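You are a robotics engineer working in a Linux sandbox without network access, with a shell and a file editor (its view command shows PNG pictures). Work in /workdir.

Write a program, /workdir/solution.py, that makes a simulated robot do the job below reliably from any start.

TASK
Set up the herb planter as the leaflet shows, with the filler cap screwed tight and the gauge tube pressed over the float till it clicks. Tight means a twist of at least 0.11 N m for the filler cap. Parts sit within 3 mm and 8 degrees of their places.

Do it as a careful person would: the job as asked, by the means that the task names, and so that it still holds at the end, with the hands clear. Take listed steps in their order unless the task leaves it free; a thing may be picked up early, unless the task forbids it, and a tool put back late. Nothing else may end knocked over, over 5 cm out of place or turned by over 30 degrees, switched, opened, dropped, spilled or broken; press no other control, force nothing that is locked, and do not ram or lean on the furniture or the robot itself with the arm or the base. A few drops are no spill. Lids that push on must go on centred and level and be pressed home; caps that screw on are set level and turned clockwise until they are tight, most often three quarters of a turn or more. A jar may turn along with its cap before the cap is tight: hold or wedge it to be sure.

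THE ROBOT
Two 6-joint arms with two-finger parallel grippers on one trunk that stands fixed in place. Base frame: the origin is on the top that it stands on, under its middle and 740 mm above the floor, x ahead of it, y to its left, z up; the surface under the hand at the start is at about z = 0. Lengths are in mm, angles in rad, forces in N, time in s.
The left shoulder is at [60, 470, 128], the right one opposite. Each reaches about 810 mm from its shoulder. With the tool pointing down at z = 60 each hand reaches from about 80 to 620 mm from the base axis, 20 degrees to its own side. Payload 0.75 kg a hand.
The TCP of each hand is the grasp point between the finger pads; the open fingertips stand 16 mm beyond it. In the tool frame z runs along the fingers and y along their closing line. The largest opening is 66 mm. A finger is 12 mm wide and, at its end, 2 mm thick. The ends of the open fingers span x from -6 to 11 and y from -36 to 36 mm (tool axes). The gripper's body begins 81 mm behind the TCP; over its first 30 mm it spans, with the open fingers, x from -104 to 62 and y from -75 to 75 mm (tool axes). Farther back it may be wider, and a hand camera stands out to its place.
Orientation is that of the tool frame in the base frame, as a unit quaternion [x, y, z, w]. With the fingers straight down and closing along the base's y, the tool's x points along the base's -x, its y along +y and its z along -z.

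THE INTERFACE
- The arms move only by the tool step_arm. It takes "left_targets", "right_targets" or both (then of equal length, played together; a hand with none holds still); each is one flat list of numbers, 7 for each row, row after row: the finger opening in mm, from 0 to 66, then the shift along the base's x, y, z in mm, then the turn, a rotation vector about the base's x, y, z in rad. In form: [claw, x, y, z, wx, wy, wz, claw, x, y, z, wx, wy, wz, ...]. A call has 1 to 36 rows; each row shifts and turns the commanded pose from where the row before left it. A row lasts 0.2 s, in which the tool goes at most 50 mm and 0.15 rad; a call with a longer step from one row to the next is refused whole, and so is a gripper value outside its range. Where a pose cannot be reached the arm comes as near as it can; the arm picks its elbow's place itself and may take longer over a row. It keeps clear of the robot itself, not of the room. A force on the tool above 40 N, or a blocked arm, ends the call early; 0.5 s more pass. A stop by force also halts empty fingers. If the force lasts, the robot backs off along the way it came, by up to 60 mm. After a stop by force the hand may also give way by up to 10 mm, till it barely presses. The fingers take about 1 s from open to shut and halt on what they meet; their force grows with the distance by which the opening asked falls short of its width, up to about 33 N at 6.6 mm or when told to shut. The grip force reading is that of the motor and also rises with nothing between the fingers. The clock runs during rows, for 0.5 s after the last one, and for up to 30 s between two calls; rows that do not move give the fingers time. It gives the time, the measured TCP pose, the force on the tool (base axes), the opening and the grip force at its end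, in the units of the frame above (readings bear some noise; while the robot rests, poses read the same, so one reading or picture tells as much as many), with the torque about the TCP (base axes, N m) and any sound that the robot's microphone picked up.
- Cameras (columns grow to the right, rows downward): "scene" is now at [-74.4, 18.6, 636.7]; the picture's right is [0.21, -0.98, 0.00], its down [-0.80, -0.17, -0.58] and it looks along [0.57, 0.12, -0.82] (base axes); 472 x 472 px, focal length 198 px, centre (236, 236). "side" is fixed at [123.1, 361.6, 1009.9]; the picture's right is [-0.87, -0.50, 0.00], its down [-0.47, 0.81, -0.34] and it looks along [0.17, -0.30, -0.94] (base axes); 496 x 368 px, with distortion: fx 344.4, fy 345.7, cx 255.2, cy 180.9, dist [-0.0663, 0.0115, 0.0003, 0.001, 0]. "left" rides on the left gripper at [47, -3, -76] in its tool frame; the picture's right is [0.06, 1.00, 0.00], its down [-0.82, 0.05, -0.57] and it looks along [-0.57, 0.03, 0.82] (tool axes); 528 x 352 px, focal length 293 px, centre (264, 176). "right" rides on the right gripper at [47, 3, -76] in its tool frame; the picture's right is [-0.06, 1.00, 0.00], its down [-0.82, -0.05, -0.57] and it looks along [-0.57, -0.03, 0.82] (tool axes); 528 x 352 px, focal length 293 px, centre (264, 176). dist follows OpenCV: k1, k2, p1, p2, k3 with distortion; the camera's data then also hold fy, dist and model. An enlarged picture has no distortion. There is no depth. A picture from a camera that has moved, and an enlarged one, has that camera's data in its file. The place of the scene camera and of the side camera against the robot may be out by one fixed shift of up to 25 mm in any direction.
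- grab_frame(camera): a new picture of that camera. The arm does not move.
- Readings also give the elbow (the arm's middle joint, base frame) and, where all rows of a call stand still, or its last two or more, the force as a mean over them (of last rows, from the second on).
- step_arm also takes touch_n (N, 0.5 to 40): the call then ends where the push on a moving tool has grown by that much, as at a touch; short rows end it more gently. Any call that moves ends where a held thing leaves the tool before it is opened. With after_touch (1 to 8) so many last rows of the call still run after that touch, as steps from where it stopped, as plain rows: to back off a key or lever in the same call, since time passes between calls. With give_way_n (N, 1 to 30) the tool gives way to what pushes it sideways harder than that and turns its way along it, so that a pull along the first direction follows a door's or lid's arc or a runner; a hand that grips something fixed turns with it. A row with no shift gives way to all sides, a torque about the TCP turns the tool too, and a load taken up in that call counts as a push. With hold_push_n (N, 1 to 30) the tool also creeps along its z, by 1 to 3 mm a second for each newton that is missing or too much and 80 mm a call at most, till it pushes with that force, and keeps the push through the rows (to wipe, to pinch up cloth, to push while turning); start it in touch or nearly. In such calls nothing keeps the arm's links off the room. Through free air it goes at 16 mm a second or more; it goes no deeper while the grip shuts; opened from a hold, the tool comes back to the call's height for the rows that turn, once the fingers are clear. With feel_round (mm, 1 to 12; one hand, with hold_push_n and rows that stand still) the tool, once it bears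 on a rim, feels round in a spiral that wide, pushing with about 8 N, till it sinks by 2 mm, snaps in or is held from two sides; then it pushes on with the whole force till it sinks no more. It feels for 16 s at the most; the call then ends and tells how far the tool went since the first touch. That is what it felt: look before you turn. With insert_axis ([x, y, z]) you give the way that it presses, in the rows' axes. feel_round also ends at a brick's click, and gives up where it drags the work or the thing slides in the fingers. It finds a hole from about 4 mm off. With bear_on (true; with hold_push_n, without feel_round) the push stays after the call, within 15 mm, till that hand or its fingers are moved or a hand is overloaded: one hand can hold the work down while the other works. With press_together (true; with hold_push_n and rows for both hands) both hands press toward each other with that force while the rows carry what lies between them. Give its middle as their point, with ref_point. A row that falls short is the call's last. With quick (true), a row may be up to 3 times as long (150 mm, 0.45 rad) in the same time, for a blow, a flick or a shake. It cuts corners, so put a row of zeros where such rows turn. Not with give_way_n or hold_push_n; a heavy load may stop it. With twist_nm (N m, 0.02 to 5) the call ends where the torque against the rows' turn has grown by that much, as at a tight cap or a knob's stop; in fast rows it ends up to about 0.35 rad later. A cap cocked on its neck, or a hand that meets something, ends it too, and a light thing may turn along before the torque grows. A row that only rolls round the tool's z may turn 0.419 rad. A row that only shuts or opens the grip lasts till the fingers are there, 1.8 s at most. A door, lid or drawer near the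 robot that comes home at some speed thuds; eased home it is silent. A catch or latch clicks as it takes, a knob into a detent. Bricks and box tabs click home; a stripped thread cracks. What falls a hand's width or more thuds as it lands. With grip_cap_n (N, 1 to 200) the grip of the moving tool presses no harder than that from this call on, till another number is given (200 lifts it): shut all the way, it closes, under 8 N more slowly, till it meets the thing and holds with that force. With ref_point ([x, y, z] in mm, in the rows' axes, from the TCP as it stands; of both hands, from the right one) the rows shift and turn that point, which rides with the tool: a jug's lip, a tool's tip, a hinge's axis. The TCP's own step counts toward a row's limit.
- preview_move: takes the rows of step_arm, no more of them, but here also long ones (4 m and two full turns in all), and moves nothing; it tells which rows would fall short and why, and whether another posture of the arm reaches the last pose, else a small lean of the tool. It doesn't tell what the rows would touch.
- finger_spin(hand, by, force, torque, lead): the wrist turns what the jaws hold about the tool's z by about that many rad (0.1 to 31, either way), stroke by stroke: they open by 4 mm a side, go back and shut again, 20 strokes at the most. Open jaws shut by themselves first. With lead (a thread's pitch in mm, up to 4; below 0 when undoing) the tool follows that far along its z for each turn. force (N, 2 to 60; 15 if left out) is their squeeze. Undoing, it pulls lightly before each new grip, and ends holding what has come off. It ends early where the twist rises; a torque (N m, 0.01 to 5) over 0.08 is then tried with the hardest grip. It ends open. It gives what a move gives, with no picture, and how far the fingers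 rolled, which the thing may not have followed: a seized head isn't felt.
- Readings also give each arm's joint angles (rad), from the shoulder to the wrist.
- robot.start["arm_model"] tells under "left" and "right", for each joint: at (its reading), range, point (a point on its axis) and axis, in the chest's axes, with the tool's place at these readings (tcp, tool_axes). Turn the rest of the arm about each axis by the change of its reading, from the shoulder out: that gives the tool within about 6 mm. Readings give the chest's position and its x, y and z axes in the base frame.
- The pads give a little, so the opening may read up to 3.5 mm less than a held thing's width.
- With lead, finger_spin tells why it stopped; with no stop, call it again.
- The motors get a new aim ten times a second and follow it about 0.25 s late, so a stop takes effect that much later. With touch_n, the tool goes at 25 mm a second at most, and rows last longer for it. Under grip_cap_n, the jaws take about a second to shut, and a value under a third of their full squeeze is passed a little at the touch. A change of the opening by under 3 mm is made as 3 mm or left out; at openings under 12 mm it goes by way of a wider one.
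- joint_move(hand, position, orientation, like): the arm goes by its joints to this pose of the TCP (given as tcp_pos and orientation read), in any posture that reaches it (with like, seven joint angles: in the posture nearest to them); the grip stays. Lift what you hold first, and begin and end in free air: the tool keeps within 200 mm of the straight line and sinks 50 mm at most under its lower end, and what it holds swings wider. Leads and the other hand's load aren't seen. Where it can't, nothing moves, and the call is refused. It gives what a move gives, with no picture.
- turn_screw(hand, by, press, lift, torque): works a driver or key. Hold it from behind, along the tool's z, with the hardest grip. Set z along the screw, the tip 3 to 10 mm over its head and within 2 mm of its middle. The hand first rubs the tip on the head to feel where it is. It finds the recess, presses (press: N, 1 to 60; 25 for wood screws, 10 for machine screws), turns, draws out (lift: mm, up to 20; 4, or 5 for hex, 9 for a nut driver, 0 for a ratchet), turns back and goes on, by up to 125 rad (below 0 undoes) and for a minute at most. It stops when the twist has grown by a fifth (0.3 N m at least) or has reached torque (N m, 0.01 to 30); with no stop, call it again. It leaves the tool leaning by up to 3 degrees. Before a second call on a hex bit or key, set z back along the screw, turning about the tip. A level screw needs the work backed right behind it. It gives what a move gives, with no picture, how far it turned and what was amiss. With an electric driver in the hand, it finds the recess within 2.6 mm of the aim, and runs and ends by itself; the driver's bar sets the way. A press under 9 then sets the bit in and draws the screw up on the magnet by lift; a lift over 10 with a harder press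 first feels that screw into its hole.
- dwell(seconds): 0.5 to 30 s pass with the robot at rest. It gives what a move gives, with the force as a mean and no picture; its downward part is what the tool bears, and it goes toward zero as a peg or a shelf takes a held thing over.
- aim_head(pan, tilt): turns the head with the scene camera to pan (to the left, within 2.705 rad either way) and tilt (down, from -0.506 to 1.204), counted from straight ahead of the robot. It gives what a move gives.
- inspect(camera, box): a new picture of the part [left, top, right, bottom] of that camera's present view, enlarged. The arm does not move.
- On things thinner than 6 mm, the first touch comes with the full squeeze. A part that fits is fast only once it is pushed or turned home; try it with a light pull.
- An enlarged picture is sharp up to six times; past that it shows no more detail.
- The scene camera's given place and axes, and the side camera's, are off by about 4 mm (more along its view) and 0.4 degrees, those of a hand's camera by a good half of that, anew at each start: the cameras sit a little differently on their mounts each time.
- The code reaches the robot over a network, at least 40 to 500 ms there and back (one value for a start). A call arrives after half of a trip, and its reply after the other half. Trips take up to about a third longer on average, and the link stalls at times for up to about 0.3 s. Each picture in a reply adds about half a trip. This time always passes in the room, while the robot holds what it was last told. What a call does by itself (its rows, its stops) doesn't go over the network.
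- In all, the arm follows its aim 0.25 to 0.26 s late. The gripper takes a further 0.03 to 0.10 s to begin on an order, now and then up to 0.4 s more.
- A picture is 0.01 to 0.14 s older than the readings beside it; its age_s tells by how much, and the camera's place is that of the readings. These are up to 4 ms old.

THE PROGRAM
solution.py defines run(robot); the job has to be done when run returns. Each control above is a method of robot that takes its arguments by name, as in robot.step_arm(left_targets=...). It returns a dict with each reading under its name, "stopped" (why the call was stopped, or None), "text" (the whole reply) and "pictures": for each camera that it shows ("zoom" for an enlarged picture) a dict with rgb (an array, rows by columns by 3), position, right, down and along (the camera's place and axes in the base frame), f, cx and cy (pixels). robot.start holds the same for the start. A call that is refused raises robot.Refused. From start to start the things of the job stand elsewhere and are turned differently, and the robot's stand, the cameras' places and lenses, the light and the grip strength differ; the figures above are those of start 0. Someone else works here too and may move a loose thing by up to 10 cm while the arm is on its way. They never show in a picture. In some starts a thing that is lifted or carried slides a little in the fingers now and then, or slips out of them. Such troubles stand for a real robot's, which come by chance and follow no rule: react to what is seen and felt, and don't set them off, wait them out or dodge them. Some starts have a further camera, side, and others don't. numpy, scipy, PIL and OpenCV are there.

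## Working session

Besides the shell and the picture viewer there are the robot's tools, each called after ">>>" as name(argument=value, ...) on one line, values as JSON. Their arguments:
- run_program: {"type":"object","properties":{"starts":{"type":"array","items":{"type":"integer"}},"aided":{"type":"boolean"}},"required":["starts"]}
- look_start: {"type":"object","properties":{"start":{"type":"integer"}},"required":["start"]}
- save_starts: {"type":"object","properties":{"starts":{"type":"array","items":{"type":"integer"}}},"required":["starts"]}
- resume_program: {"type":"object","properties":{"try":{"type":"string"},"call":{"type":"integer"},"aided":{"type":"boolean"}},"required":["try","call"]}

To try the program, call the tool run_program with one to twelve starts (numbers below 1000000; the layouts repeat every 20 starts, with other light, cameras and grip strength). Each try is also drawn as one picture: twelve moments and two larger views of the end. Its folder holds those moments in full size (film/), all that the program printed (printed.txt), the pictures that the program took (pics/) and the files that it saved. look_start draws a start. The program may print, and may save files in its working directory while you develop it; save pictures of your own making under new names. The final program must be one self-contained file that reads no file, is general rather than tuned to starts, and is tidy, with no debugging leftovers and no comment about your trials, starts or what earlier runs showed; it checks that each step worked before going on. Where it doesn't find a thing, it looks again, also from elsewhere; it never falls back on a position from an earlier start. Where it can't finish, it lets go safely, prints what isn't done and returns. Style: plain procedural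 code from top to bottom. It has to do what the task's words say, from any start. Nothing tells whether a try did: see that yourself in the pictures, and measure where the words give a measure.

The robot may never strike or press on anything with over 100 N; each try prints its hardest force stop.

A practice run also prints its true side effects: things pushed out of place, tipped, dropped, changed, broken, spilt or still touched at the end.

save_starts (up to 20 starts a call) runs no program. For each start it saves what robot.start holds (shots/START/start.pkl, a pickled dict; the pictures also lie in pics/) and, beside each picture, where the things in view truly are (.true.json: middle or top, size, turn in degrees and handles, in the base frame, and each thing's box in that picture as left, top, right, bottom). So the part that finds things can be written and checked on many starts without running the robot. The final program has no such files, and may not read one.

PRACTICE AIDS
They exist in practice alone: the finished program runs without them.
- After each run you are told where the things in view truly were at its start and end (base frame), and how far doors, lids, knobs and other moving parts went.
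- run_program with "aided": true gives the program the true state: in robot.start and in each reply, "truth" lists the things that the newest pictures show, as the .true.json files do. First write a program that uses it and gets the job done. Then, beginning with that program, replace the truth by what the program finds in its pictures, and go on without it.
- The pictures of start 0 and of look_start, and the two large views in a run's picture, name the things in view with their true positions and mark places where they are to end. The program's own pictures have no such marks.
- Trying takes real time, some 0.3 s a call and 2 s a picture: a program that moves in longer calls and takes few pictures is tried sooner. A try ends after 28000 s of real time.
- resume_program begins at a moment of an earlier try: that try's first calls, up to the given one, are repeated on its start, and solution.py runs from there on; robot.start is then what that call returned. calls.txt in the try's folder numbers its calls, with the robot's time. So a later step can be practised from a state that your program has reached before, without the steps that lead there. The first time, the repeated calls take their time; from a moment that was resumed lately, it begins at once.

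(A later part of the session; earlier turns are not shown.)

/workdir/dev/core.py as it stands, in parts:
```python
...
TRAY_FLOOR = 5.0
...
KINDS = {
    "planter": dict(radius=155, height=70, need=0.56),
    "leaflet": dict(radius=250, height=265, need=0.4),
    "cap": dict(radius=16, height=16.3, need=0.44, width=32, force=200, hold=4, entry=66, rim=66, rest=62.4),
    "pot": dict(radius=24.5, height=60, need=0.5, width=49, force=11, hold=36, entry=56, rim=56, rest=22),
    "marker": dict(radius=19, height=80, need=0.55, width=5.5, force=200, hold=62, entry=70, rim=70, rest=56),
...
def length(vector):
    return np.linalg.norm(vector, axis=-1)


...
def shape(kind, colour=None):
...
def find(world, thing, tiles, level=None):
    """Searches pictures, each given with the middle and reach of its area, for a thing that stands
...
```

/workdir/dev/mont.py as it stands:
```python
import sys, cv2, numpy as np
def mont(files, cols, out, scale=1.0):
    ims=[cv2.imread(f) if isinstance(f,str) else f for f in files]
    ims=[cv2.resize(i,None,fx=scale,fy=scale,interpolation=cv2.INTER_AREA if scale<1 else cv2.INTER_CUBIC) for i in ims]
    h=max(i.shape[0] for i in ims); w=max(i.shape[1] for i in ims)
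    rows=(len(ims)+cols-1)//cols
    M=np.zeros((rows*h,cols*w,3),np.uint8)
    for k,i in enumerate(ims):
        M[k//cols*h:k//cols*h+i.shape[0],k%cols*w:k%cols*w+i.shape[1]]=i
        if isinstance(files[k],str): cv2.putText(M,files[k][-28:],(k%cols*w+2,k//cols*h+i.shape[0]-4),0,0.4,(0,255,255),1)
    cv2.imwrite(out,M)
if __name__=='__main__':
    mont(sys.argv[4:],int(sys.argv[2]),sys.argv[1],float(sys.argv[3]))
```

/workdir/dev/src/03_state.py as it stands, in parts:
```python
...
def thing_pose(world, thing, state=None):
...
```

```bash
cd /workdir && cat dev/src/06* dev/src/07*
```

```text
# ---------------------------------------------------------------- finding things

def known_parts(world):
    return [thing for thing in world["things"].values() if "hold" in thing and thing["pose"] is not None]


def middle_of(world, thing):
    return apply(thing_pose(world, thing), UP * thing["height"] / 2)


def balance(world, view, fit):
    """Takes a camera's colour cast and brightness from the planter's white deck."""
    spots = np.array([(x, y, DECK) for x in range(-135, 90, 5) for y in (-48, 16)], float)
    colours = sample(view["rgb"].astype(np.float32), pixels(view, apply(fit["frame"], spots))[None])[0]
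    world["white"][view["camera"]] = np.percentile(colours, 65, axis=0).astype(np.float32) / [165, 160, 150]
    view["cues"].clear()


def see(world, view, thing, slack=0.0):
    """Updates what is known from a thing's outline in a picture; tells whether it showed there."""
    camera = view["camera"]
    fit = fit_near(world, view, thing, slack)
    if not borne_out(thing, fit):
        return False
    if thing["kind"] == "planter" and camera not in world["white"]:
        balance(world, view, fit)
    if absorb(world, camera, thing, fit, np.inf if thing["kind"] == "gripper" else 30):
        return True
    if not borne_out(thing, fit, clearly=True):
        return False
    moved = length(gap(camera_pose(world, camera) @ fit["frame"], thing_pose(world, thing)) * [1, 1, 1, 50, 50, 50])
    moved = np.clip(moved, 1, 1.5 if thing["kind"] == "planter" and camera in HANDS else 5)
    loosen(world, thing["slots"], moved * np.array([1, 1, 1, 0.02, 0.02, 0.02] if thing["on"] else [1, 1, 0, 0, 0, 0.01]))
    if camera in HANDS:
        loosen(world, world["arms"][camera]["slots"][OFFSET], [0.003] * 6)
    fit = fit_near(world, view, thing, slack)
    return borne_out(thing, fit) and absorb(world, camera, thing, fit, 60)


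def free_of_things(world, thing, places):
    """How much room a thing would have at each of these places on the table."""
    room = np.full(len(places), 1e3)
    for other in world["things"].values():
        if other is not thing and other["pose"] is not None and other["on"] is None:
            local = apply(inverse(thing_pose(world, other)), places)[:, :2]
            middle, half = FOOTPRINTS.get(other["kind"], (0, 0))
            distance = length(np.maximum(np.abs(local - middle) - half, 0))
            room = np.minimum(room, distance - (0 if other["kind"] in FOOTPRINTS else other["radius"]))
    return room


def scan(world, thing, tile, rests, slant):
    """The fits of a thing in a picture's area, resting in about one of these ways."""
    view, middle, reach = tile
    eye = camera_pose(world, view["camera"])
    step = 8.0 if thing["kind"] in FOOTPRINTS else 2.0
    cell = grid(np.eye(3)[:2], 25 * step, step)
    tried = []
    for place in grid(np.eye(3)[:2], reach + 25 * step, 50 * step) + [*middle[:2], 0]:
        shifts = cell[(free_of_things(world, thing, place + cell) > 3) & (np.abs((place + cell)[:, :2] - middle[:2]) < reach).all(1)]
        for rest in rests if len(shifts) else ():
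            tried += slide(world, view, thing, inverse(eye) @ shifted(rest, place), shifts @ eye[:3, :3], step)
    axes = np.kron(np.eye(2), eye[:3, :3])
    prior = axes.T @ np.diag([3 * step, 3 * step, 8, slant, slant, 0.2]) ** 2 @ axes
    screens = screens_for(world, view["camera"], thing)
    reaches = (2.0 * step, 2.0 * step, 1.5 * step, step, 0.6 * step, 1.5, 0.8)
    fits = [fit_outline(world, view, thing, frame, prior, screens, reaches)
            for score, frame in sorted(tried, key=lambda pair: -pair[0])[:8] if score > 0.1]
    return [(fit, view) for fit in fits if borne_out(thing, fit)]


def on_side(thing, yaw):
    """The pose of a thing that lies on its side, with its middle over the origin."""
    half = max(part["corners"][:, 1].max() for part in thing["pieces"])
    return upright(half * UP, yaw) @ pose([0, thing["height"] / 2, 0], turn([np.pi / 2, 0, 0]))


def confirm(world, thing, fit, views):
    """How much of a thing's outline a fit and these further pictures bear out; 0 if too little."""
    good, shown = fit["count"], fit["count"] / fit["support"]
    for view in views:
        frame = inverse(camera_pose(world, view["camera"])) @ thing_pose(world, thing)
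        shown += sum(len(points) for _, points, _ in outline(view, thing, frame, screens_for(world, view["camera"], thing)))
        fit = fit_near(world, view, thing)
        if fit and (not borne_out(thing, fit) or absorb(world, view["camera"], thing, fit, 60)):
            good += fit["count"]
    return good ** 2 / shown * (good / shown > thing["need"] + 0.09 * ("hold" in thing))


def find(world, thing, tiles, level=None):
    """Searches pictures, each given with the middle and reach of its area, for a thing that stands
    upright at a level. With no level given, it may also lean or lie, on the table or on a tray."""
    yaws = {"planter": range(0, 360, 9), "leaflet": range(-12, 13, 4), "marker": range(0, 180, 15)}
    floor = UP * (TRAY_FLOOR if level is None else level)
    ways = [[upright(floor, np.radians(yaw)) for yaw in yaws.get(thing["kind"], [0])]]
    if thing["kind"] == "planter" and thing["pose"] is not None:
        ways = [[rest for rest in ways[0] if rest[:3, 0] @ thing["pose"][:3, 0] > 0.7]]
    if level is None:
        ways.append([upright(floor + 5 * UP, yaw) @ pose((0, 0, 0), turn([0.25, 0, 0])) for yaw in np.radians(range(0, 360, 45))])
    if level is None and thing["kind"] != "cap":
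        ways.append([shifted(on_side(thing, yaw), floor) for yaw in np.radians(range(0, 360, 10))])
    doubt = {"planter": 0.1, "leaflet": 3.0}.get(thing["kind"], 15.0 if level is None else 1.0)
    doubt = [30, 30, 0.5 * doubt, 0.01 * doubt, 0.01 * doubt, 0.1]
    fits = [found for tile in tiles for rests in ways for found in scan(world, thing, tile, rests, max(doubt[3], 0.015))]
    outcomes = [(0, thing["pose"], world["state"], world["cov"])]
    for fit, view in fits:
        world["state"], world["cov"] = (values.copy() for values in outcomes[0][2:])
        frame = camera_pose(world, view["camera"]) @ fit["frame"]
        if level is None:
            frame = pose([*frame[:2, 3], TRAY_FLOOR + lying(frame) * on_side(thing, 0)[2, 3]], frame[:3, :3])
        else:
            frame = upright([*frame[:2, 3], level], heading(frame[:3, 0]))
        assume(world, thing, None, frame, doubt)
        if see(world, view, thing) if thing["kind"] == "planter" else absorb(world, view["camera"], thing, fit):
            score = confirm(world, thing, fit, [other for other, _, _ in tiles if other["camera"] != view["camera"]])
            outcomes.append((score, frame, world["state"], world["cov"]))
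    score, thing["pose"], world["state"], world["cov"] = max(outcomes, key=lambda outcome: outcome[0])
    return score > 0


def scene_tiles(world, middles, reach):
    return [(take_view(world, "scene", [*middle[:2], 35], 1.3 * reach), np.array(middle), reach) for middle in middles]


def survey(world):
    """Finds the planter, the leaflet and the parts with the scene camera."""
    things = world["things"]
    for hand in HANDS:
        park(world, hand)
    if not find(world, things["planter"], scene_tiles(world, [(350, 80)], 260), 0):
        search(world, things["planter"])
    middle = thing_pose(world, things["planter"])[:2, 3]
    see(world, take_view(world, "scene", middle_of(world, things["planter"]), 170), things["planter"])
    find(world, things["leaflet"], [(take_view(world, "scene", [580, middle[1], 130], 380), [550, middle[1]], 190)], 0)
    tiles = scene_tiles(world, [(350, middle[1] + side) for side in (-420, -260, 240, 400)], 148)
    for thing in things.values():
        if "hold" in thing:
            find(world, thing, tiles, TRAY_FLOOR)
    world["tray spots"] = np.array([middle_of(world, thing) for thing in known_parts(world)])


def sight_pose(world, hand, eye, point, roll):
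    """The tool pose that puts the hand's camera at eye, with the point in front of the fingertips."""
    ray = (point - eye) / length(point - eye)
    axes = turn(roll * ray) @ tool_axes(heading(ray), np.arccos(-ray[2]) - 0.3)
    return within_reach(world["arms"][hand], pose(eye - axes @ world["arms"][hand]["mount"][:3, 3], axes))


def look_about(world, hand):
    """Fits all that stands in the hand's whole picture, and gives that picture."""
    view = take_view(world, hand)
    see(world, view, world["things"]["planter"], 0 if hand in world["white"] else 50)
    for thing in known_parts(world) if hand in world["white"] else ():
        if length(middle_of(world, thing) - tool_pose(world, hand)[:3, 3]) < 330:
            see(world, view, thing)
    return view


def calibrate(world, hand):
    """Learns an arm's errors by looking at the planter and the parts from several postures,
    and its camera's mount from the fingers, which alone stay sharp in the mean of these pictures."""
    shoulder, views = world["arms"][hand]["shoulder"], []
    planter = middle_of(world, world["things"]["planter"])
    parts = [middle_of(world, thing) for thing in known_parts(world)]
    tray = np.mean(sorted(parts + [planter], key=lambda place: length(place - shoulder))[:5], 0)
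    for point, short, height, roll in ((planter, 200, 360, 0), (planter, 130, 330, 1.3), (planter, 190, 300, -1.3),
                                       (tray, 60, 310, -1.3), (tray, 100, 290, 0), (tray, 30, 310, 1.3)):
        inward = (shoulder - point)[:2]
        eye = np.append(point[:2] + inward / length(inward) * max(short, length(inward) - 500), height)
        line(world, hand, sight_pose(world, hand, eye, point, roll))
        views.append(look_about(world, hand))
    park(world, hand)
    views.append(look_about(world, hand))
    see(world, dict(views[0], rgb=np.mean([view["rgb"] for view in views], 0), cues={}), gripper(world, hand))


def look_at(world, camera, thing, slack=0.0):
    radius = max(thing["radius"], thing["height"] / 2) + 18 + slack
    return see(world, take_view(world, camera, middle_of(world, thing), radius), thing, slack)


def look_all_round(world, thing, cameras=("scene", *HANDS)):
    """Looks at a thing at rest, and at the planter if it is on it; tells how many cameras saw it."""
    if thing["on"]:
        look_at(world, "scene", world["things"]["planter"], 8)
    seen = 0
    for camera in cameras:
        view = take_view(world, camera, middle_of(world, thing), 70)
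        if thing["on"]:
            see(world, view, world["things"]["planter"])
        seen += see(world, view, thing)
    return seen


def search(world, thing):
    """Looks for a thing anew: at its place, then area by area with the scene camera and a free hand."""
    level, reach = (0, 260) if thing["kind"] == "planter" else (None, 148)
    last = np.array([350, 80]) if thing["pose"] is None else middle_of(world, thing)[:2]
    areas = sorted(((x, y) for y in (450, 225, 0, -225, -400) for x in (230, 450)), key=lambda area: length(last - area))
    free = [hand for hand in HANDS if not held_by(world, hand)]
    for hand in free:
        park(world, hand)
    if thing["kind"] != "planter":
        assume(world, thing, "planter", seat_of(thing)["pose"], [4, 4, 3, 0.1, 0.1, 0.05])
        if look_all_round(world, thing) > 1:
            return
        assume(world, thing, None, upright([*last, 0], 0), np.zeros(6))
    elif find(world, thing, scene_tiles(world, [last], reach), level):
        return
    for x, y in [last, *areas]:
        tiles = scene_tiles(world, [(x, y)], reach)
        hand = free[0] if y > 0 else free[-1]
        eye = np.array([max(x - 60, 200), y, 300])
        travel(world, hand, aloft(world, hand, sight_pose(world, hand, eye, np.array([max(x, 230), y, 0]), 0)))
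        found = find(world, thing, tiles + [(take_view(world, hand), np.array([x, y]), reach)], level)
        park(world, hand)
        if found:
            return
    raise Trouble(f"the {thing['name']} is not to be seen")


# ---------------------------------------------------------------- choosing grips

def grip_pose(thing, yaw, tilt):
    """The tool's pose in a thing's axes when it grips that thing."""
    axes = tool_axes(yaw, tilt)
    lowest = min(axes[2] @ (-3, 0, FINGERTIP), axes[2] @ (7, 0, FINGERTIP + 1))
    pad = np.maximum(PAD, (tilt > 0.8) * (FINGERTIP + 0.5 - on_side(thing, 0)[2, 3]) * UP)
    return pose([*-axes[:2] @ pad, thing["hold"] - lowest], axes)


def grip_width(thing, grip):
    return 37.0 if thing["kind"] == "marker" and abs(grip[0, 1]) > 0.7 else thing["width"]


def obstacles(world, thing, near):
    """Points on all that a hand has to stay clear of, near a place, while it handles a thing."""
    others = [other for other in world["things"].values() if other is not thing and other["pose"] is not None]
    points = [apply(thing_pose(world, other), np.vstack([part["corners"] for part in other["pieces"]])[::2])
              for other in others]
    points = np.vstack(points + [lathe((50, 40), *((25, z) for z in range(80, 400, 40)))[::4]])
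    return points[length((points - near)[:, :2]) < 230]


def strain(world, hand, frames, solids, points):
    """How near a hand comes to its limits or to obstacles at these poses; infinite where it can't be."""
    arm, worst = world["arms"][hand], 0.0
    corners = np.vstack([solid["corners"] for solid in solids[:1] + solids[2:4] + solids[5:]])
    for frame in frames:
        joints = backward(arm, frame) - world["state"][arm["slots"][OFFSET]]
        room = min(joint_room(arm, joints), 2.9 - abs(joints[5]))
        if room < 0.1:
            return np.inf
        local = apply(inverse(frame), points)
        clear = min((local @ solid["planes"][:, :3].T + solid["planes"][:, 3]).max(1).min(initial=40) for solid in solids)
        clear = min(clear, apply(frame, corners)[:, 2].min() - 20)
        if clear < 1:
            return np.inf
        worst = max(worst, 0.2 / min(room, 0.6) + 5 / min(clear, 15) + 0.1 * abs(joints[5]))
    return worst


def backed_off(frame, distance):
    return shifted(frame, -distance * frame[:3, 2])


def seat_of(thing):
    """A part's place on the planter."""
    words = thing["name"].split()
    if thing["kind"] in ("pot", "marker"):
        place = BAYS[COLOURS.index(words[0])], SLOT_Y if thing["kind"] == "marker" else HOLE_Y
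    elif thing["kind"] == "cloche":
        place = BAYS[int(words[1]) - 1], HOLE_Y
    else:
        place = NECK if thing["kind"] == "cap" else COLLAR
    return dict(on="planter", holder=False, pose=pose([*place, thing["rest"]]))


def rise_of(thing, seat):
    """How far over a seat a thing has to come before it goes down."""
    return thing["entry"] - thing["rest"] if seat["on"] == "planter" else 15.0 * seat["holder"]


def seat_pose(world, seat, yaw=0.0):
    frame = seat["pose"] @ upright((0, 0, 0), yaw)
    return thing_pose(world, world["things"]["planter"]) @ frame if seat["on"] == "planter" else frame


def best_turn(world, hand, thing, grip, seat):
    """The least strain with which a thing, gripped so, is set on a seat, and its turn there."""
    points = obstacles(world, thing, seat_pose(world, seat)[:3, 3])
    points = points[points[:, 2] > (DECK + 1 if seat["on"] == "planter" else 0)]
    solids = gripper_shape(grip_width(thing, grip) + 10)
    options = []
    for yaw in np.radians(range(0, 360, 360 if lying(seat["pose"]) else 180 if thing["kind"] == "marker" else 15)):
        frame = seat_pose(world, seat, yaw) @ grip
        over = shifted(frame, (rise_of(thing, seat) + 12) * UP)
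        high = raised(world, hand, over, length(grip[:3, 3]))
        frames = [over, frame, high]
        if thing["kind"] == "cap" and seat["on"]:
            frames += [seat_pose(world, seat, yaw - turned) @ grip for turned in np.linspace(0, STROKE, 5)]
        options.append((strain(world, hand, frames, solids, points) + length(gap(high, over)[:2]) / 15, yaw))
    return min(options)


def plan_carry(world, thing, hand, seat, frame):
    """The least strain with which a hand brings a thing from a pose to a seat, and the grip for it.
    A grip like one that has been tried there counts for more."""
    points = obstacles(world, thing, frame[:3, 3])
    points = points[points[:, 2] > (DECK + 1 if thing["on"] == "planter" else 0)]
    tilts = (0.0,) if thing["kind"] == "cap" else (0.0, 0.15, 0.3, 0.45, 0.6)
    yaws = np.radians(range(0, 360, 90 if thing["kind"] == "marker" else 15))
    if lying(frame):
        tilts = (1.47, 1.57, 1.3, 1.8) if lying(seat["pose"]) else (0.95, 1.05, 1.15, 1.25)
        yaws = [heading(-frame[2])]
    best = np.inf, None
    for tilt in tilts:
        for yaw in yaws:
            grip = grip_pose(thing, yaw, tilt)
            if yaw == yaws[0] or thing["kind"] == "marker":
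                placing = best_turn(world, hand, thing, grip, seat)[0] + 6 * (tilt - tilts[0] - 0.1) ** 2
                placing += 0.5 * (grip_width(thing, grip) != thing["width"])
                solids = gripper_shape(min(grip_width(thing, grip) + 22, OPEN))
            if placing < best[0]:
                frames = [shifted(frame @ grip, 45 * UP), frame @ grip, backed_off(frame @ grip, 55)]
                cost = placing + strain(world, hand, frames, solids, points)
                cost += sum(length(gap(tried, frames[1]) * [1, 1, 1, 100, 100, 100]) < 60 for tried in thing["grips"])
                best = (cost, grip) if cost < best[0] else best
    return best


def free_spot(world, thing):
    """A seat on the bare table that both hands reach."""
    spots = grid(np.eye(3)[:2], 200, 10) + [300, 0, 0]
    room = np.minimum(free_of_things(world, thing, spots) - 65, length(spots) - 175)
    room = np.minimum(room, length((spots[:, None] - world["tray spots"])[..., :2]).min(1) - 120)
    reach = np.max([length(spots - arm["shoulder"]) for arm in world["arms"].values()], 0)
    return dict(on=None, holder=False, pose=pose(spots[np.argmin(reach - 10 * np.minimum(room, 0))]))


def plan_route(world, thing, seat):
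    """Hand, grip and seat of the next carry: straight to the seat, or to the table for a new grip.
    A fallen thing is stood up on the table first, if it can stand."""
    frame, spot = thing_pose(world, thing), free_spot(world, thing)
    stops = [] if thing["kind"] == "marker" else [spot]
    if lying(frame):
        seat = spot if stops else seat
        stops = [dict(spot, pose=spot["pose"] @ on_side(thing, yaw)) for yaw in np.radians(range(0, 360, 15))]
    routes = [(*plan_carry(world, thing, hand, seat, frame), hand, seat) for hand in HANDS]
    for stop in stops if min(route[0] for route in routes) > 3.0 else ():
        onward = min(plan_carry(world, thing, hand, seat, stop["pose"])[0] for hand in HANDS)
        for hand in HANDS if onward < np.inf else ():
            cost, grip = plan_carry(world, thing, hand, stop, frame)
            routes.append((cost + onward, grip, hand, stop))
    cost, grip, hand, seat = min(routes, key=lambda route: route[0])
    if cost == np.inf:
        raise Trouble("no grip brings it to its place")
    return hand, grip, seat
```

```bash
cd /workdir && cat dev/src/08* dev/log.py dev/t7.py dev/build.sh
```

```text
# ---------------------------------------------------------------- picking and placing

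def other_hand(hand):
    return HANDS[hand == "left"]


def holds(world, hand, thing):
    return -4 < world["arms"][hand]["opening"] - thing["gripped"] < 2.5


def check_grip(world, hand, thing):
    if not holds(world, hand, thing):
        raise Trouble("it is not in the fingers")


def grasp(world, hand, thing, grip):
    """Goes to a thing, looking at it on the way down, and shuts the fingers on it."""
    arm = world["arms"][hand]
    park(world, other_hand(hand))
    arm["grip"], thing["gripped"] = OPEN, grip_width(thing, grip)
    thing["grips"].append(thing_pose(world, thing) @ grip)
    travel(world, hand, backed_off(thing_pose(world, thing) @ grip, 55))
    for distance, within in ((27, 2.5), (0, 1.5), (0, 1.3)):
        if not look_at(world, hand, thing, 8 if distance else 2):
            raise Trouble("it is not where it was")
        arm["grip"] = min(thing["gripped"] + 22, OPEN)
        settle(world, hand, backed_off(thing_pose(world, thing) @ grip, distance), within=within)
    held = inverse(tool_pose(world, hand)) @ thing_pose(world, thing)
    held[1, 3] -= apply(held, thing["hold"] * UP)[1]
    thing.setdefault("came from", dict(on=None, holder=thing["in_holder"], pose=thing_pose(world, thing)))
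    set_grip(world, hand, 0, thing["force"])
    check_grip(world, hand, thing)
    assume(world, thing, hand, held, [0.8, 0.8, 0.6, 0.015, 0.02, 0.015])
    thing["in_holder"] = False


def lift(world, hand, thing):
    thing["turned"] = 0.0
    line(world, hand, shifted(tool_pose(world, hand), 30 * UP), pace=8)
    check_grip(world, hand, thing)
    look_at(world, hand, thing)


def may_have_slid(world, thing, slide, swing):
    """Adds the doubt of a thing sliding between the pads and swinging about them."""
    swinging = np.append(np.cross([0, 1, 0], own_pose(world, thing)[:3, 3] - PAD), [0, 1, 0])
    loosen(world, thing["slots"], np.c_[slide * np.eye(6)[:, [0, 2]], swing * swinging])


def may_have_touched(world, hand, distance):
    """Adds the doubt of the light planter having moved, and of the arm having bent, at a touch."""
    loosen(world, world["things"]["planter"]["slots"], distance * np.array([1, 1, 0, 0, 0, 0.007]))
    loosen(world, world["arms"][hand]["slots"][PLAY], [0.002] * 6)


def watch(world, hand, thing, seat, cameras):
    """Looks at a held thing over its seat; tells whether the seat is still where it was."""
    planter, there, held = world["things"]["planter"], seat["on"] is None, False
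    check_grip(world, hand, thing)
    may_have_slid(world, thing, 0.3, 0.01)
    for camera in cameras:
        there |= bool(seat["on"]) and camera != hand and look_at(world, camera, planter, 8)
        view = take_view(world, camera, thing_pose(world, thing)[:3, 3] + 15 * UP, 60 if camera == hand else 70)
        there |= bool(seat["on"]) and see(world, view, planter)
        held |= see(world, view, thing, 0 if camera == hand else 3)
    if not held:
        may_have_slid(world, thing, 3, 0.1)
        for camera in cameras:
            look_at(world, camera, thing)
    return there


def over_seat(world, thing, seat):
    """How far a thing's foot is beside a seat, and how far above it."""
    off = thing_pose(world, thing)[:3, 3] - seat_pose(world, seat)[:3, 3]
    return length(off[:2]), off[2]


def seated(world, thing, seat):
    beside, above = over_seat(world, thing, seat)
    deep_enough = min(0.65 * (thing["rim"] - thing["rest"]), 3.5) if seat["on"] else 7
    level_enough = 0.22 if seat["on"] and thing["kind"] == "tube" else 0.13
    askew = 0 if lying(seat["pose"]) else lean(thing_pose(world, thing))
    return thing["fast"] or (beside < 5 and above < deep_enough and askew < level_enough)


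def feel_for(world, hand, thing, seat):
    """Feels round for the opening with a thing that bears on its rim, and looks where it has got to."""
    relax(world, hand)
    play(world, hand, [], hold_push_n=4, feel_round=4, insert_axis=[0, 0, -1])
    may_have_touched(world, hand, 2.0)
    may_have_slid(world, thing, 2.0, 0.03 + lean(thing_pose(world, thing)))
    watch(world, hand, thing, seat, ["scene", other_hand(hand), hand])


def place(world, hand, thing, seat):
    """Brings a held thing over a seat and lowers it; tells whether it has come to rest there."""
    cost, yaw = best_turn(world, hand, thing, inverse(own_pose(world, thing)), seat)
    if cost == np.inf:
        raise Trouble("the hand can't set it down as it is held")
    rise, others = rise_of(thing, seat), ["scene", other_hand(hand)]
    rim = thing["rim"] - thing["rest"] if seat["on"] else rise

    def over(height):
        return shifted(seat_pose(world, seat, yaw), height * UP) @ inverse(own_pose(world, thing))

    def hover(height):
        settle(world, hand, over(height), own_pose(world, thing)[:3, 3], 1.5)
        return watch(world, hand, thing, seat, [hand]) or watch(world, hand, thing, seat, others)

    travel(world, hand, aloft(world, hand, over(rise + 14)))
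    if seat["on"] and not any(look_at(world, camera, world["things"]["planter"], 8) for camera in others):
        search(world, world["things"]["planter"])
        return False
    line(world, hand, over(rise + 14))
    if not watch(world, hand, thing, seat, others + [hand]) or (rise > rim and not hover(rise + 6)):
        return False
    for _ in range(4):
        if not hover(max(rim, min(rise, 20)) + 6):
            return False
        if seat["on"] and thing["kind"] == "cap" and np.pi - lean(own_pose(world, thing)) > 0.08:
            raise Trouble("it sits askew in the fingers")
        for height in [rim - 5, -1] if rim > 6 else [-1]:
            line(world, hand, over(height), pace=4, trust=0)
            if over_seat(world, thing, seat)[1] > rim - 1.5:
                break
        may_have_touched(world, hand, 0.7)
        watch(world, hand, thing, seat, [other_hand(hand), hand])
        if not seated(world, thing, seat):
            watch(world, hand, thing, seat, others)
        if rim and not seated(world, thing, seat) and over_seat(world, thing, seat)[0] < 2.5:
            feel_for(world, hand, thing, seat)
        if seated(world, thing, seat):
            return True
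        relax(world, hand)
        line(world, hand, shifted(tool_pose(world, hand), max(rim + 6 - over_seat(world, thing, seat)[1], 6) * UP), pace=8)
    hover(rise + 14)
    return False


def release(world, hand, thing, seat):
    """Opens the fingers, backs off and looks how the thing has come to rest."""
    frame = thing_pose(world, thing)
    if seat["on"]:
        frame = inverse(thing_pose(world, world["things"]["planter"])) @ frame
    foot = seat["pose"][:3, 3] if seat["on"] else [*frame[:2, 3], seat["pose"][2, 3]]
    relax(world, hand)
    set_grip(world, hand, world["arms"][hand]["opening"] + 12)
    if lying(frame):
        assume(world, thing, None, frame, [5, 5, 4, 0.1, 0.1, 0.1])
    else:
        doubt = [1.5, 1.5, 2, 0.03, 0.03, 0.03] if seat["on"] else [2, 2, 0.7, 0.008, 0.008, 0.03]
        assume(world, thing, seat["on"], upright(foot, heading(frame[:3, 0])), doubt)
    thing["in_holder"] = seat["holder"]
    line(world, hand, backed_off(tool_pose(world, hand), 50), pace=12)
    set_grip(world, hand, OPEN)
    may_have_touched(world, hand, 0.7)
    if not look_all_round(world, thing, (hand, other_hand(hand), "scene") if seat["on"] else (hand,)):
        raise Trouble("it did not stay where it was set")


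def screw_tight(world, hand, cap, seat):
    """Turns the cap clockwise, stroke by stroke, till the twist tells that it is tight."""
    arm, planter = world["arms"][hand], world["things"]["planter"]
    relax(world, hand)
    grip = grip_pose(cap, heading(-(inverse(thing_pose(world, planter)) @ tool_pose(world, hand))[:3, 0]), 0)
    assume(world, cap, "planter", seat["pose"], [1, 1, 3, 0.02, 0.02, 0])
    for _ in range(16):
        stopped = command(world, "finger_spin", hand=hand, by=STROKE, force=15, torque=TWIST, lead=LEAD)
        tight = "torque asked for" in str(stopped)
        cap["turned"] += world["reply"]["fingers rolled"]
        cap["fast"] = tight and cap["turned"] > 1.5 * np.pi
        if tight and not cap["fast"]:
            command(world, "finger_spin", hand=hand, by=-cap["turned"] - STROKE, force=15, lead=-LEAD)
            cap["turned"] = 0.0
        seat["pose"][2, 3] = max(cap["rest"] - LEAD * cap["turned"] / (2 * np.pi), DECK + 1)
        let_be(arm)
        arm["grip"] = cap["width"] + 16
        may_have_touched(world, hand, 1.5)
        for camera in ("scene", other_hand(hand)):
            look_at(world, camera, planter, 10)
        if stopped:
            return
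        settle(world, hand, seat_pose(world, seat) @ grip, within=1.5)


def press_home(world, hand, tube, seat):
    """Presses the tube down, righting it and pressing harder each time, till it clicks."""
    arm = world["arms"][hand]
    relax(world, hand)
    set_grip(world, hand, 0)
    for force in (4, 4, 10, 16, 21, 25, 28, 30, 30, 30, 30, 30):
        if tube["fast"]:
            return
        may_have_touched(world, hand, 0.7)
        watch(world, hand, tube, seat, [other_hand(hand), hand])
        frame = thing_pose(world, tube)
        righted = nudged(frame, np.append([0, 0, 0], np.cross(frame[:3, 2], UP))) @ inverse(own_pose(world, tube))
        push = np.clip(arm["push"] + force - world["reply"][hand + "_wrist_force"][2], force / 2, arm["push"] + 9)
        drive(world, hand, [arm["goal"] + joints_for(world, hand, righted) - arm["joints"]], push)


def done(world, thing):
    if thing["kind"] in ("cap", "tube"):
        return thing["fast"]
    return thing["on"] == "planter" and seated(world, thing, seat_of(thing))


def carry(world, thing):
    """One carry of a part: to its place, or to the table where the other hand takes over."""
    hand, grip, seat = plan_route(world, thing, seat_of(thing))
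    grasp(world, hand, thing, grip)
    if not seated(world, thing, seat) or thing["turned"] > 6 * np.pi:
        lift(world, hand, thing)
        if not any(place(world, hand, thing, seat) for _ in range(8)):
            raise Trouble("it does not go down into its place")
    if seat["on"] and thing["kind"] == "cap":
        screw_tight(world, hand, thing, seat)
    if seat["on"] and thing["kind"] == "tube":
        press_home(world, hand, thing, seat)
    release(world, hand, thing, seat)


def put_down(world, hand, thing):
    """Lets go of a held thing where it stands safely."""
    seat = seat_of(thing)
    if not seated(world, thing, seat):
        seat = thing["came from"] if thing["kind"] == "marker" else free_spot(world, thing)
        if not any(place(world, hand, thing, seat) for _ in range(4)):
            raise Trouble("it can't be set down")
    release(world, hand, thing, seat)


def free_hands(world):
    """Sets down what a hand still holds, and takes both hands aside."""
    for hand in HANDS:
        arm, thing = world["arms"][hand], held_by(world, hand)
        if thing and holds(world, hand, thing):
            put_down(world, hand, thing)
        elif thing:
            assume(world, thing, None, upright([*middle_of(world, thing)[:2], 0], 0), [30, 30, 3, 0, 0, 0])
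        if not arm["parked"]:
            set_grip(world, hand, arm["opening"] + 12)
            park(world, hand)


def install(world, thing):
    """Brings a part to its place; where a step fails, finds it anew and tries again."""
    lost = thing["pose"] is None or thing["on"] is not None
    for _ in range(10):
        try:
            if lost:
                free_hands(world)
                if not thing["fast"]:
                    search(world, thing)
            if done(world, thing):
                return
            carry(world, thing)
            lost = False
        except Trouble as trouble:
            print(f"{thing['name']}: {trouble}")
            lost = True
    raise Trouble(f"the {thing['name']} does not get into its place")


def still_in_place(world, thing):
    """Looks whether a loose part that nothing covers still sits in its place."""
    if thing["kind"] not in ("marker", "cloche"):
        return True
    loosen(world, thing["slots"], [2, 2, 2, 0.05, 0.05, 0.03])
    return look_all_round(world, thing) > 0 and done(world, thing)


def run(robot):
    world = new_world(robot)
    parts = [world["things"][name] for name in STEPS]
    to_do = list(parts)
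    try:
        survey(world)
        for hand in HANDS:
            calibrate(world, hand)
        for _ in range(3):
            while to_do:
                install(world, to_do[0])
                to_do.pop(0)
            free_hands(world)
            to_do = [part for part in parts if not still_in_place(world, part)]
            if not to_do:
                return
    except Trouble as trouble:
        print(trouble)
    print("Not done:", ", ".join(part["name"] for part in to_do))
    try:
        free_hands(world)
    except Trouble as trouble:
        print("The hands are not clear:", trouble)


# ---- dev only: logging
import pickle, traceback
class Logger:
    def __init__(s, robot):
        s.robot, s.start, s.Refused, s.log, s.truth = robot, robot.start, robot.Refused, [], []
    def __getattr__(s, name):
        def call(**k):
            try:
                r = getattr(s.robot, name)(**k)
            except s.robot.Refused as e:
                s.log.append((name, k, str(e))); note("\n%d REFUSED %s" % (len(s.log), e)); raise
            s.log.append((name, k, dict(r, pictures={c: {a: b for a, b in p.items() if a != "rgb"} for c, p in r.get("pictures", {}).items()})))
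            s.truth = r.get("truth") or s.truth
            if "camera" in k: note("\n%d %s:" % (len(s.log), k["camera"][0]))
            elif r.get("heard") or r.get("stopped") or "feel_round" in k: note("\n%d !! %s %s %s" % (len(s.log), "feel" * ("feel_round" in k), r.get("heard") or "", (r.get("stopped") or "")[:70]))
            return r
        return call
TRACE = []
note = TRACE.append
LOG = []
FITS = []
def wrap_dev():
    g = globals(); osee, ofit, oseated, oprint = see, fit_outline, seated, print
    def fit2(*a, **k): FITS.append(ofit(*a, **k)); return FITS[-1]
    def see2(w, v, t, *a, **k):
        FITS.clear(); f0 = inverse(camera_pose(w, v["camera"])) @ thing_pose(w, t); ok = osee(w, v, t, *a, **k); P = thing_pose(w, t); f1 = inverse(camera_pose(w, v["camera"])) @ P
        if any(FITS) or t["on"]:
            note(" %s%s %s %.1f" % ("" if ok else "NO ", t["name"].replace(" marker", "M").replace(" pot", "P").replace("planter", "pl"), "/".join("-" if f is None else "%.2f s%.0f" % (f["support"], f.get("surprise", -1)) for f in FITS), length(f1[:3, 3] - f0[:3, 3])))
            if "hold" in t and ok:
                note(" z%.1f l%.1f" % (P[2, 3], np.degrees(lean(P))))
                loc = apply(inverse(thing_pose(w, w["things"]["planter"])), P[:3, 3]) - seat_of(t)["pose"][:3, 3]
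                if length(loc[:2]) < 50: note(" at(%.1f %.1f)" % tuple(loc[:2]))
                c = [x for x in LOG[0].truth if x["name"].endswith(t["kind"])]; m = middle_of(w, t)
                if c: x = min(c, key=lambda x: length(m - x["centre"])); note(" err(%.0f %.0f %.0f) t%s" % (*(m - x["centre"]), x.get("tilt")))
            note(" |")
        return ok
    def seated2(w, t, seat):
        ok = oseated(w, t, seat); o = over_seat(w, t, seat)
        if o[0] < 40: note("\n%d == %s %s %s beside %.1f above %.1f lean %.1f" % (len(LOG[0].log), t["name"], t["on"], "IN" if ok else "OUT", *o, np.degrees(lean(thing_pose(w, t)))))
        return ok
    def tag(name):
        f = g[name]
        def call(w, *a):
            note("\n%d ## %s %s" % (len(LOG[0].log), name, " ".join(x if isinstance(x, str) else x.get("name", str(x.get("on"))) for x in a if isinstance(x, (str, dict))))); return f(w, *a)
        g[name] = call
    def print2(*a): note("\n%d >> %s" % (len(LOG[0].log), " ".join(map(str, a)))); oprint(*a)
    g.update(fit_outline=fit2, see=see2, seated=seated2, print=print2)
    for name in ("grasp", "place", "release", "search", "press_home", "screw_tight"): tag(name)
job = run
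def run(robot):
    L = Logger(robot); LOG.append(L); wrap_dev()
    try:
        job(L)
    except Exception:
        print(traceback.format_exc())
    open("trace.txt", "w").write("".join(TRACE) + "\n")
    pickle.dump(dict(start=robot.start, log=L.log), open("log.pkl", "wb"))

# ---- dev only: drops parts on purpose
def job(robot):
    import random
    world = new_world(robot); survey(world)
    for hand in HANDS: calibrate(world, hand)
    rng = random.Random(int(robot.start["pictures"]["scene"]["rgb"].sum())); olift = lift; dropped = set()
    def lift2(world, hand, thing):
        olift(world, hand, thing)
        if thing["name"] not in dropped:
            dropped.add(thing["name"]); h = rng.uniform(15, 80); f = shifted(tool_pose(world, hand), h * UP)
            line(world, hand, within_reach(world["arms"][hand], f))
            if thing["kind"] in ("pot", "cloche", "tube"):
                f = f @ pose((0, 0, 0), turn([0, -0.75 if thing["kind"] != "tube" else -0.3, 0]))
                line(world, hand, within_reach(world["arms"][hand], f))
            set_grip(world, hand, OPEN); note("\n%d >> DROP %s %.0f" % (len(robot.log), thing["name"], h + 30)); raise Trouble("dropped")
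    globals()["lift"] = lift2
    for name in ("orange pot", "orange marker", "blue marker", "yellow marker", "cloche 1", "float", "tube"):
        try: install(world, world["things"][name])
        except Trouble as t:
            print("GIVE UP", t)
            try: free_hands(world)
            except Trouble as t:
                for hand in HANDS: set_grip(world, hand, OPEN)
                free_hands(world)
    free_hands(world)
#!/bin/bash
# build.sh [dev tail file]: concatenates dev/src into solution.py (plus an optional dev-only tail)
cd /workdir; cat dev/src/*.py > dev/core.py; cat dev/core.py $@ > solution.py; python3 -m py_compile solution.py
```

```bash
cd /workdir && cat dev/evf.py dev/mkf.py dev/rp.py dev/st.py; ls ds | head -80; ls dev
```

```text
"""evf.py kinds ['code']: scene search on the survey tiles: best true and best false fit"""
from tools import *
from multiprocessing import Pool
kinds=sys.argv[1].split(',')
exec((sys.argv[2:] or [''])[0])
F=[]; of=core.fit_outline
def f2(*a,**k): F.append((of(*a,**k),a[1])); return F[-1][0]
core.fit_outline=f2
def one(f):
    w,V,T=pickle.load(open(f,'rb')); out=[]; m=thing_pose(w,w['things']['planter'])[:2,3]
    for n,t in w['things'].items():
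        t.update(KINDS[t['kind']],pieces=shape(t['kind'],n.split()[0]))
    for n,t in w['things'].items():
        if t['kind'] not in kinds: continue
        F.clear(); P=thing_pose(w,t)[:3,3]; t['in_holder']=t['kind'] in('marker','float','tube')
        rests=[upright(2.5*UP,np.radians(y)) for y in (range(-120,-59,15) if t['kind']=='marker' else [0])]
        for v,s in zip(V,(-420,-260,240,400)): scan(w,v,t,rests,np.array([350,m[1]+s]),148)
        G=[(length(apply(camera_pose(w,'scene'),x['frame'][:3,3])[:2]-P[:2])<14,x['support']*x['count'],x['support'],x['count']) for x,v in F if x and x['count']>18]
        out.append((t['kind'],f[5:-4],max([g[1:] for g in G if g[0]]+[(0,0,0)]),max([g[1:] for g in G if not g[0]]+[(0,0,0)])))
    return out
if __name__=='__main__':
    R=sum(Pool(2).map(one,sorted(glob.glob('ds/f_*.pkl'))),[])
    for k in kinds:
        r=[x for x in R if x[0]==k]
        print(k,'need',KINDS[k]['need'],'true',*['%s=%.2f/%d'%(x[1],*x[2][1:]) for x in sorted(r,key=lambda x:x[2][1])[:5]],'med %.2f'%np.median([x[2][1] for x in r]))
        print('   false',*['%s=%.2f/%d'%(x[1],*x[3][1:]) for x in sorted(r,key=lambda x:-x[3][1])[:5]],'wins',[x[1] for x in r if x[3][0]>.8*x[2][0]])
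"""mkf.py RUN..: saves the survey tiles with the world after calibration (ds/f_RUN.pkl)"""
from tools import *
for n in sys.argv[1:]:
    d=rundir(n); ns,w,recs=replay(d,quiet=True,stop=37); R=Replay(d); k=0; V=[]; T={}
    for i,(name,a,r) in enumerate(R.log[:37]):
        for x in r.get('truth') or []:
            if not any(y['name']==x['name'] and length(np.subtract(y['centre'],x['centre']))<20 for y in T.values()): T[len(T)]=x
        for c,p in r['pictures'].items():
            if a['camera']=='scene': V.append(dict(p,rgb=cv2.imread(R.files[k])[:,:,::-1].copy(),camera='scene',cues={}))
            k+=1
    w.update(robot=None,reply=None); pickle.dump((w,V[-4:],list(T.values())),open(f'ds/f_{n}.pkl','wb')); print(n,len(V),len(T),[t['name'] for t in w['things'].values() if t['pose'] is None])
"""rp.py rundir from to [calls to draw, e.g. 80:cap 82:planter] ; env SRC=solution.py replays the current code"""
from tools import *
import os
d=sys.argv[1]; d=d if d.startswith('runs') else 'runs/%03d_start%s'%(int(d.split('_')[0]),d.split('_')[1])
want=[(int(a.split(':')[0]),(a+':').split(':')[1]) for a in sys.argv[4:]]
ns,w,recs=replay(d,os.environ.get('SRC'),rng=(int(sys.argv[2]),int(sys.argv[3])),stop=max([int(sys.argv[3])]+[n for n,_ in want]))
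for r in recs: r['world']['robot']=None
pickle.dump(recs,open('/tmp/last.pkl','wb'))
"""st.py RUN: per try, placements that needed more than one descent or a feel"""
import sys,glob,re,collections
for d in sorted(glob.glob('/workdir/runs/%03d_*'%int(sys.argv[1]))):
    P=collections.Counter(); F=collections.Counter(); cur=None; ho=0; big=0
    for l in open(d+'/trace.txt'):
        m=re.match(r'\d+ ## place \w+ (.*) (\w+)',l)
        if m: cur=m[1].replace(' marker','M').replace(' pot','P').replace('cloche ','cl'); P[cur]+=m[2]=='planter'; ho+=m[2]!='planter'
        if '!! feel' in l: F[cur]+=1
        big+=len(re.findall(r' s(?:[6-9]\d|\d{3,})\b',l))
    print(d.split('start')[1],'table',ho,'surprises',big,' '.join('%s:%d/%d'%(k,P[k],F[k]) for k in P if P[k]>1 or F[k]))
13_14.pkl
13_18.pkl
13_3.pkl
14_16.pkl
14_17.pkl
14_19.pkl
14_2.pkl
14_4.pkl
14_5.pkl
14_6.pkl
14_9.pkl
18_100.pkl
18_101.pkl
18_103.pkl
18_105.pkl
18_107.pkl
18_110.pkl
18_111.pkl
18_112.pkl
18_113.pkl
18_115.pkl
18_118.pkl
19_102.pkl
19_104.pkl
19_106.pkl
19_108.pkl
19_109.pkl
19_112.pkl
19_113.pkl
19_114.pkl
19_116.pkl
19_117.pkl
19_119.pkl
19_120.pkl
21_121.pkl
21_125.pkl
21_127.pkl
21_133.pkl
21_135.pkl
21_139.pkl
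f_13_18.pkl
f_13_3.pkl
f_14_0.pkl
f_14_1.pkl
f_14_14.pkl
f_14_16.pkl
f_14_17.pkl
f_14_19.pkl
f_14_2.pkl
f_14_4.pkl
f_14_5.pkl
f_14_6.pkl
f_14_7.pkl
f_14_9.pkl
f_18_100.pkl
f_18_101.pkl
f_18_103.pkl
f_18_105.pkl
f_18_107.pkl
f_18_108.pkl
f_18_110.pkl
f_18_111.pkl
f_18_112.pkl
f_18_113.pkl
f_18_115.pkl
f_18_118.pkl
p_19_102.pkl
p_19_104.pkl
p_19_106.pkl
p_19_108.pkl
p_19_109.pkl
p_19_112.pkl
p_19_113.pkl
p_19_114.pkl
p_19_116.pkl
p_19_117.pkl
p_19_119.pkl
p_19_120.pkl
p_21_121.pkl
p_21_125.pkl
_ev.py
a.py
b.py
ba.py
base0.py
build.sh
core.py
ds.py
ed.py
err.py
ev.py
evc.py
evf.py
evp.py
evp2.py
lie.py
log.py
mkf.py
mkp.py
mont.py
msg.py
pic.py
plan.py
plot.py
poses.pkl
res.py
rp.py
sh.py
shapes.py
show.py
src
src_v14
src_v16
src_v17
src_v17a
src_v18
st.py
t1.py
t2.py
t3.py
t4.py
t5.py
t6.py
t7.py
tools.py
tr.py
```

```bash
cd /workdir && dev/build.sh dev/log.py && cat > dev/evs.py <<'EOF'
"""evs.py: survey find() on the saved survey tiles"""
from tools import *
from multiprocessing import Pool
import time
def one(f):
    w,V,T=pickle.load(open(f,'rb')); out=[]; m=thing_pose(w,w['things']['planter'])[:2,3]
    P={}
    for n,t in w['things'].items():
        t.update(KINDS[t['kind']],pieces=shape(t['kind'],n.split()[0]))
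        if 'hold' in t:
            P[n]=thing_pose(w,t)[:3,3] if t['pose'] is not None else None; t['pose']=None; t['in_holder']=t['kind'] in('marker','float','tube')
    tiles=[(v,np.array([350,m[1]+s]),148) for v,s in zip(V,(-420,-260,240,400))]
    t0=time.time()
    for n,t in w['things'].items():
        if 'hold' in t:
            ok=find(w,t,tiles,TRAY_FLOOR)
            d=min(length(thing_pose(w,t)[:3,3]-p) for k,p in P.items() if p is not None and (k==n or t['kind']=='cloche' and k.startswith('cloche'))) if ok else -1
            if not 0<=d<8: out.append((n,round(d)))
    return f,out,round(time.time()-t0)
if __name__=='__main__':
    for r in Pool(2).imap(one,sorted(glob.glob('ds/f_*.pkl'))): print(r)
EOF
time python3 dev/evs.py
```

```text
('ds/f_13_18.pkl', [], 18)
('ds/f_13_3.pkl', [], 18)
('ds/f_14_0.pkl', [], 16)
('ds/f_14_1.pkl', [], 16)
('ds/f_14_14.pkl', [], 16)
('ds/f_14_16.pkl', [], 16)
('ds/f_14_17.pkl', [], 15)
('ds/f_14_19.pkl', [], 16)
('ds/f_14_2.pkl', [], 16)
('ds/f_14_4.pkl', [], 16)
('ds/f_14_5.pkl', [], 17)
('ds/f_14_6.pkl', [], 18)
('ds/f_14_7.pkl', [], 17)
('ds/f_14_9.pkl', [], 17)
('ds/f_18_100.pkl', [], 17)
('ds/f_18_101.pkl', [], 17)
('ds/f_18_103.pkl', [], 16)
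('ds/f_18_105.pkl', [], 17)
('ds/f_18_107.pkl', [], 16)
('ds/f_18_108.pkl', [], 17)
('ds/f_18_110.pkl', [], 17)
('ds/f_18_111.pkl', [], 15)
('ds/f_18_112.pkl', [], 15)
('ds/f_18_113.pkl', [], 15)
('ds/f_18_115.pkl', [], 16)
('ds/f_18_118.pkl', [], 16)
real	3m33.835s
user	7m0.699s
sys	0m2.953s
```

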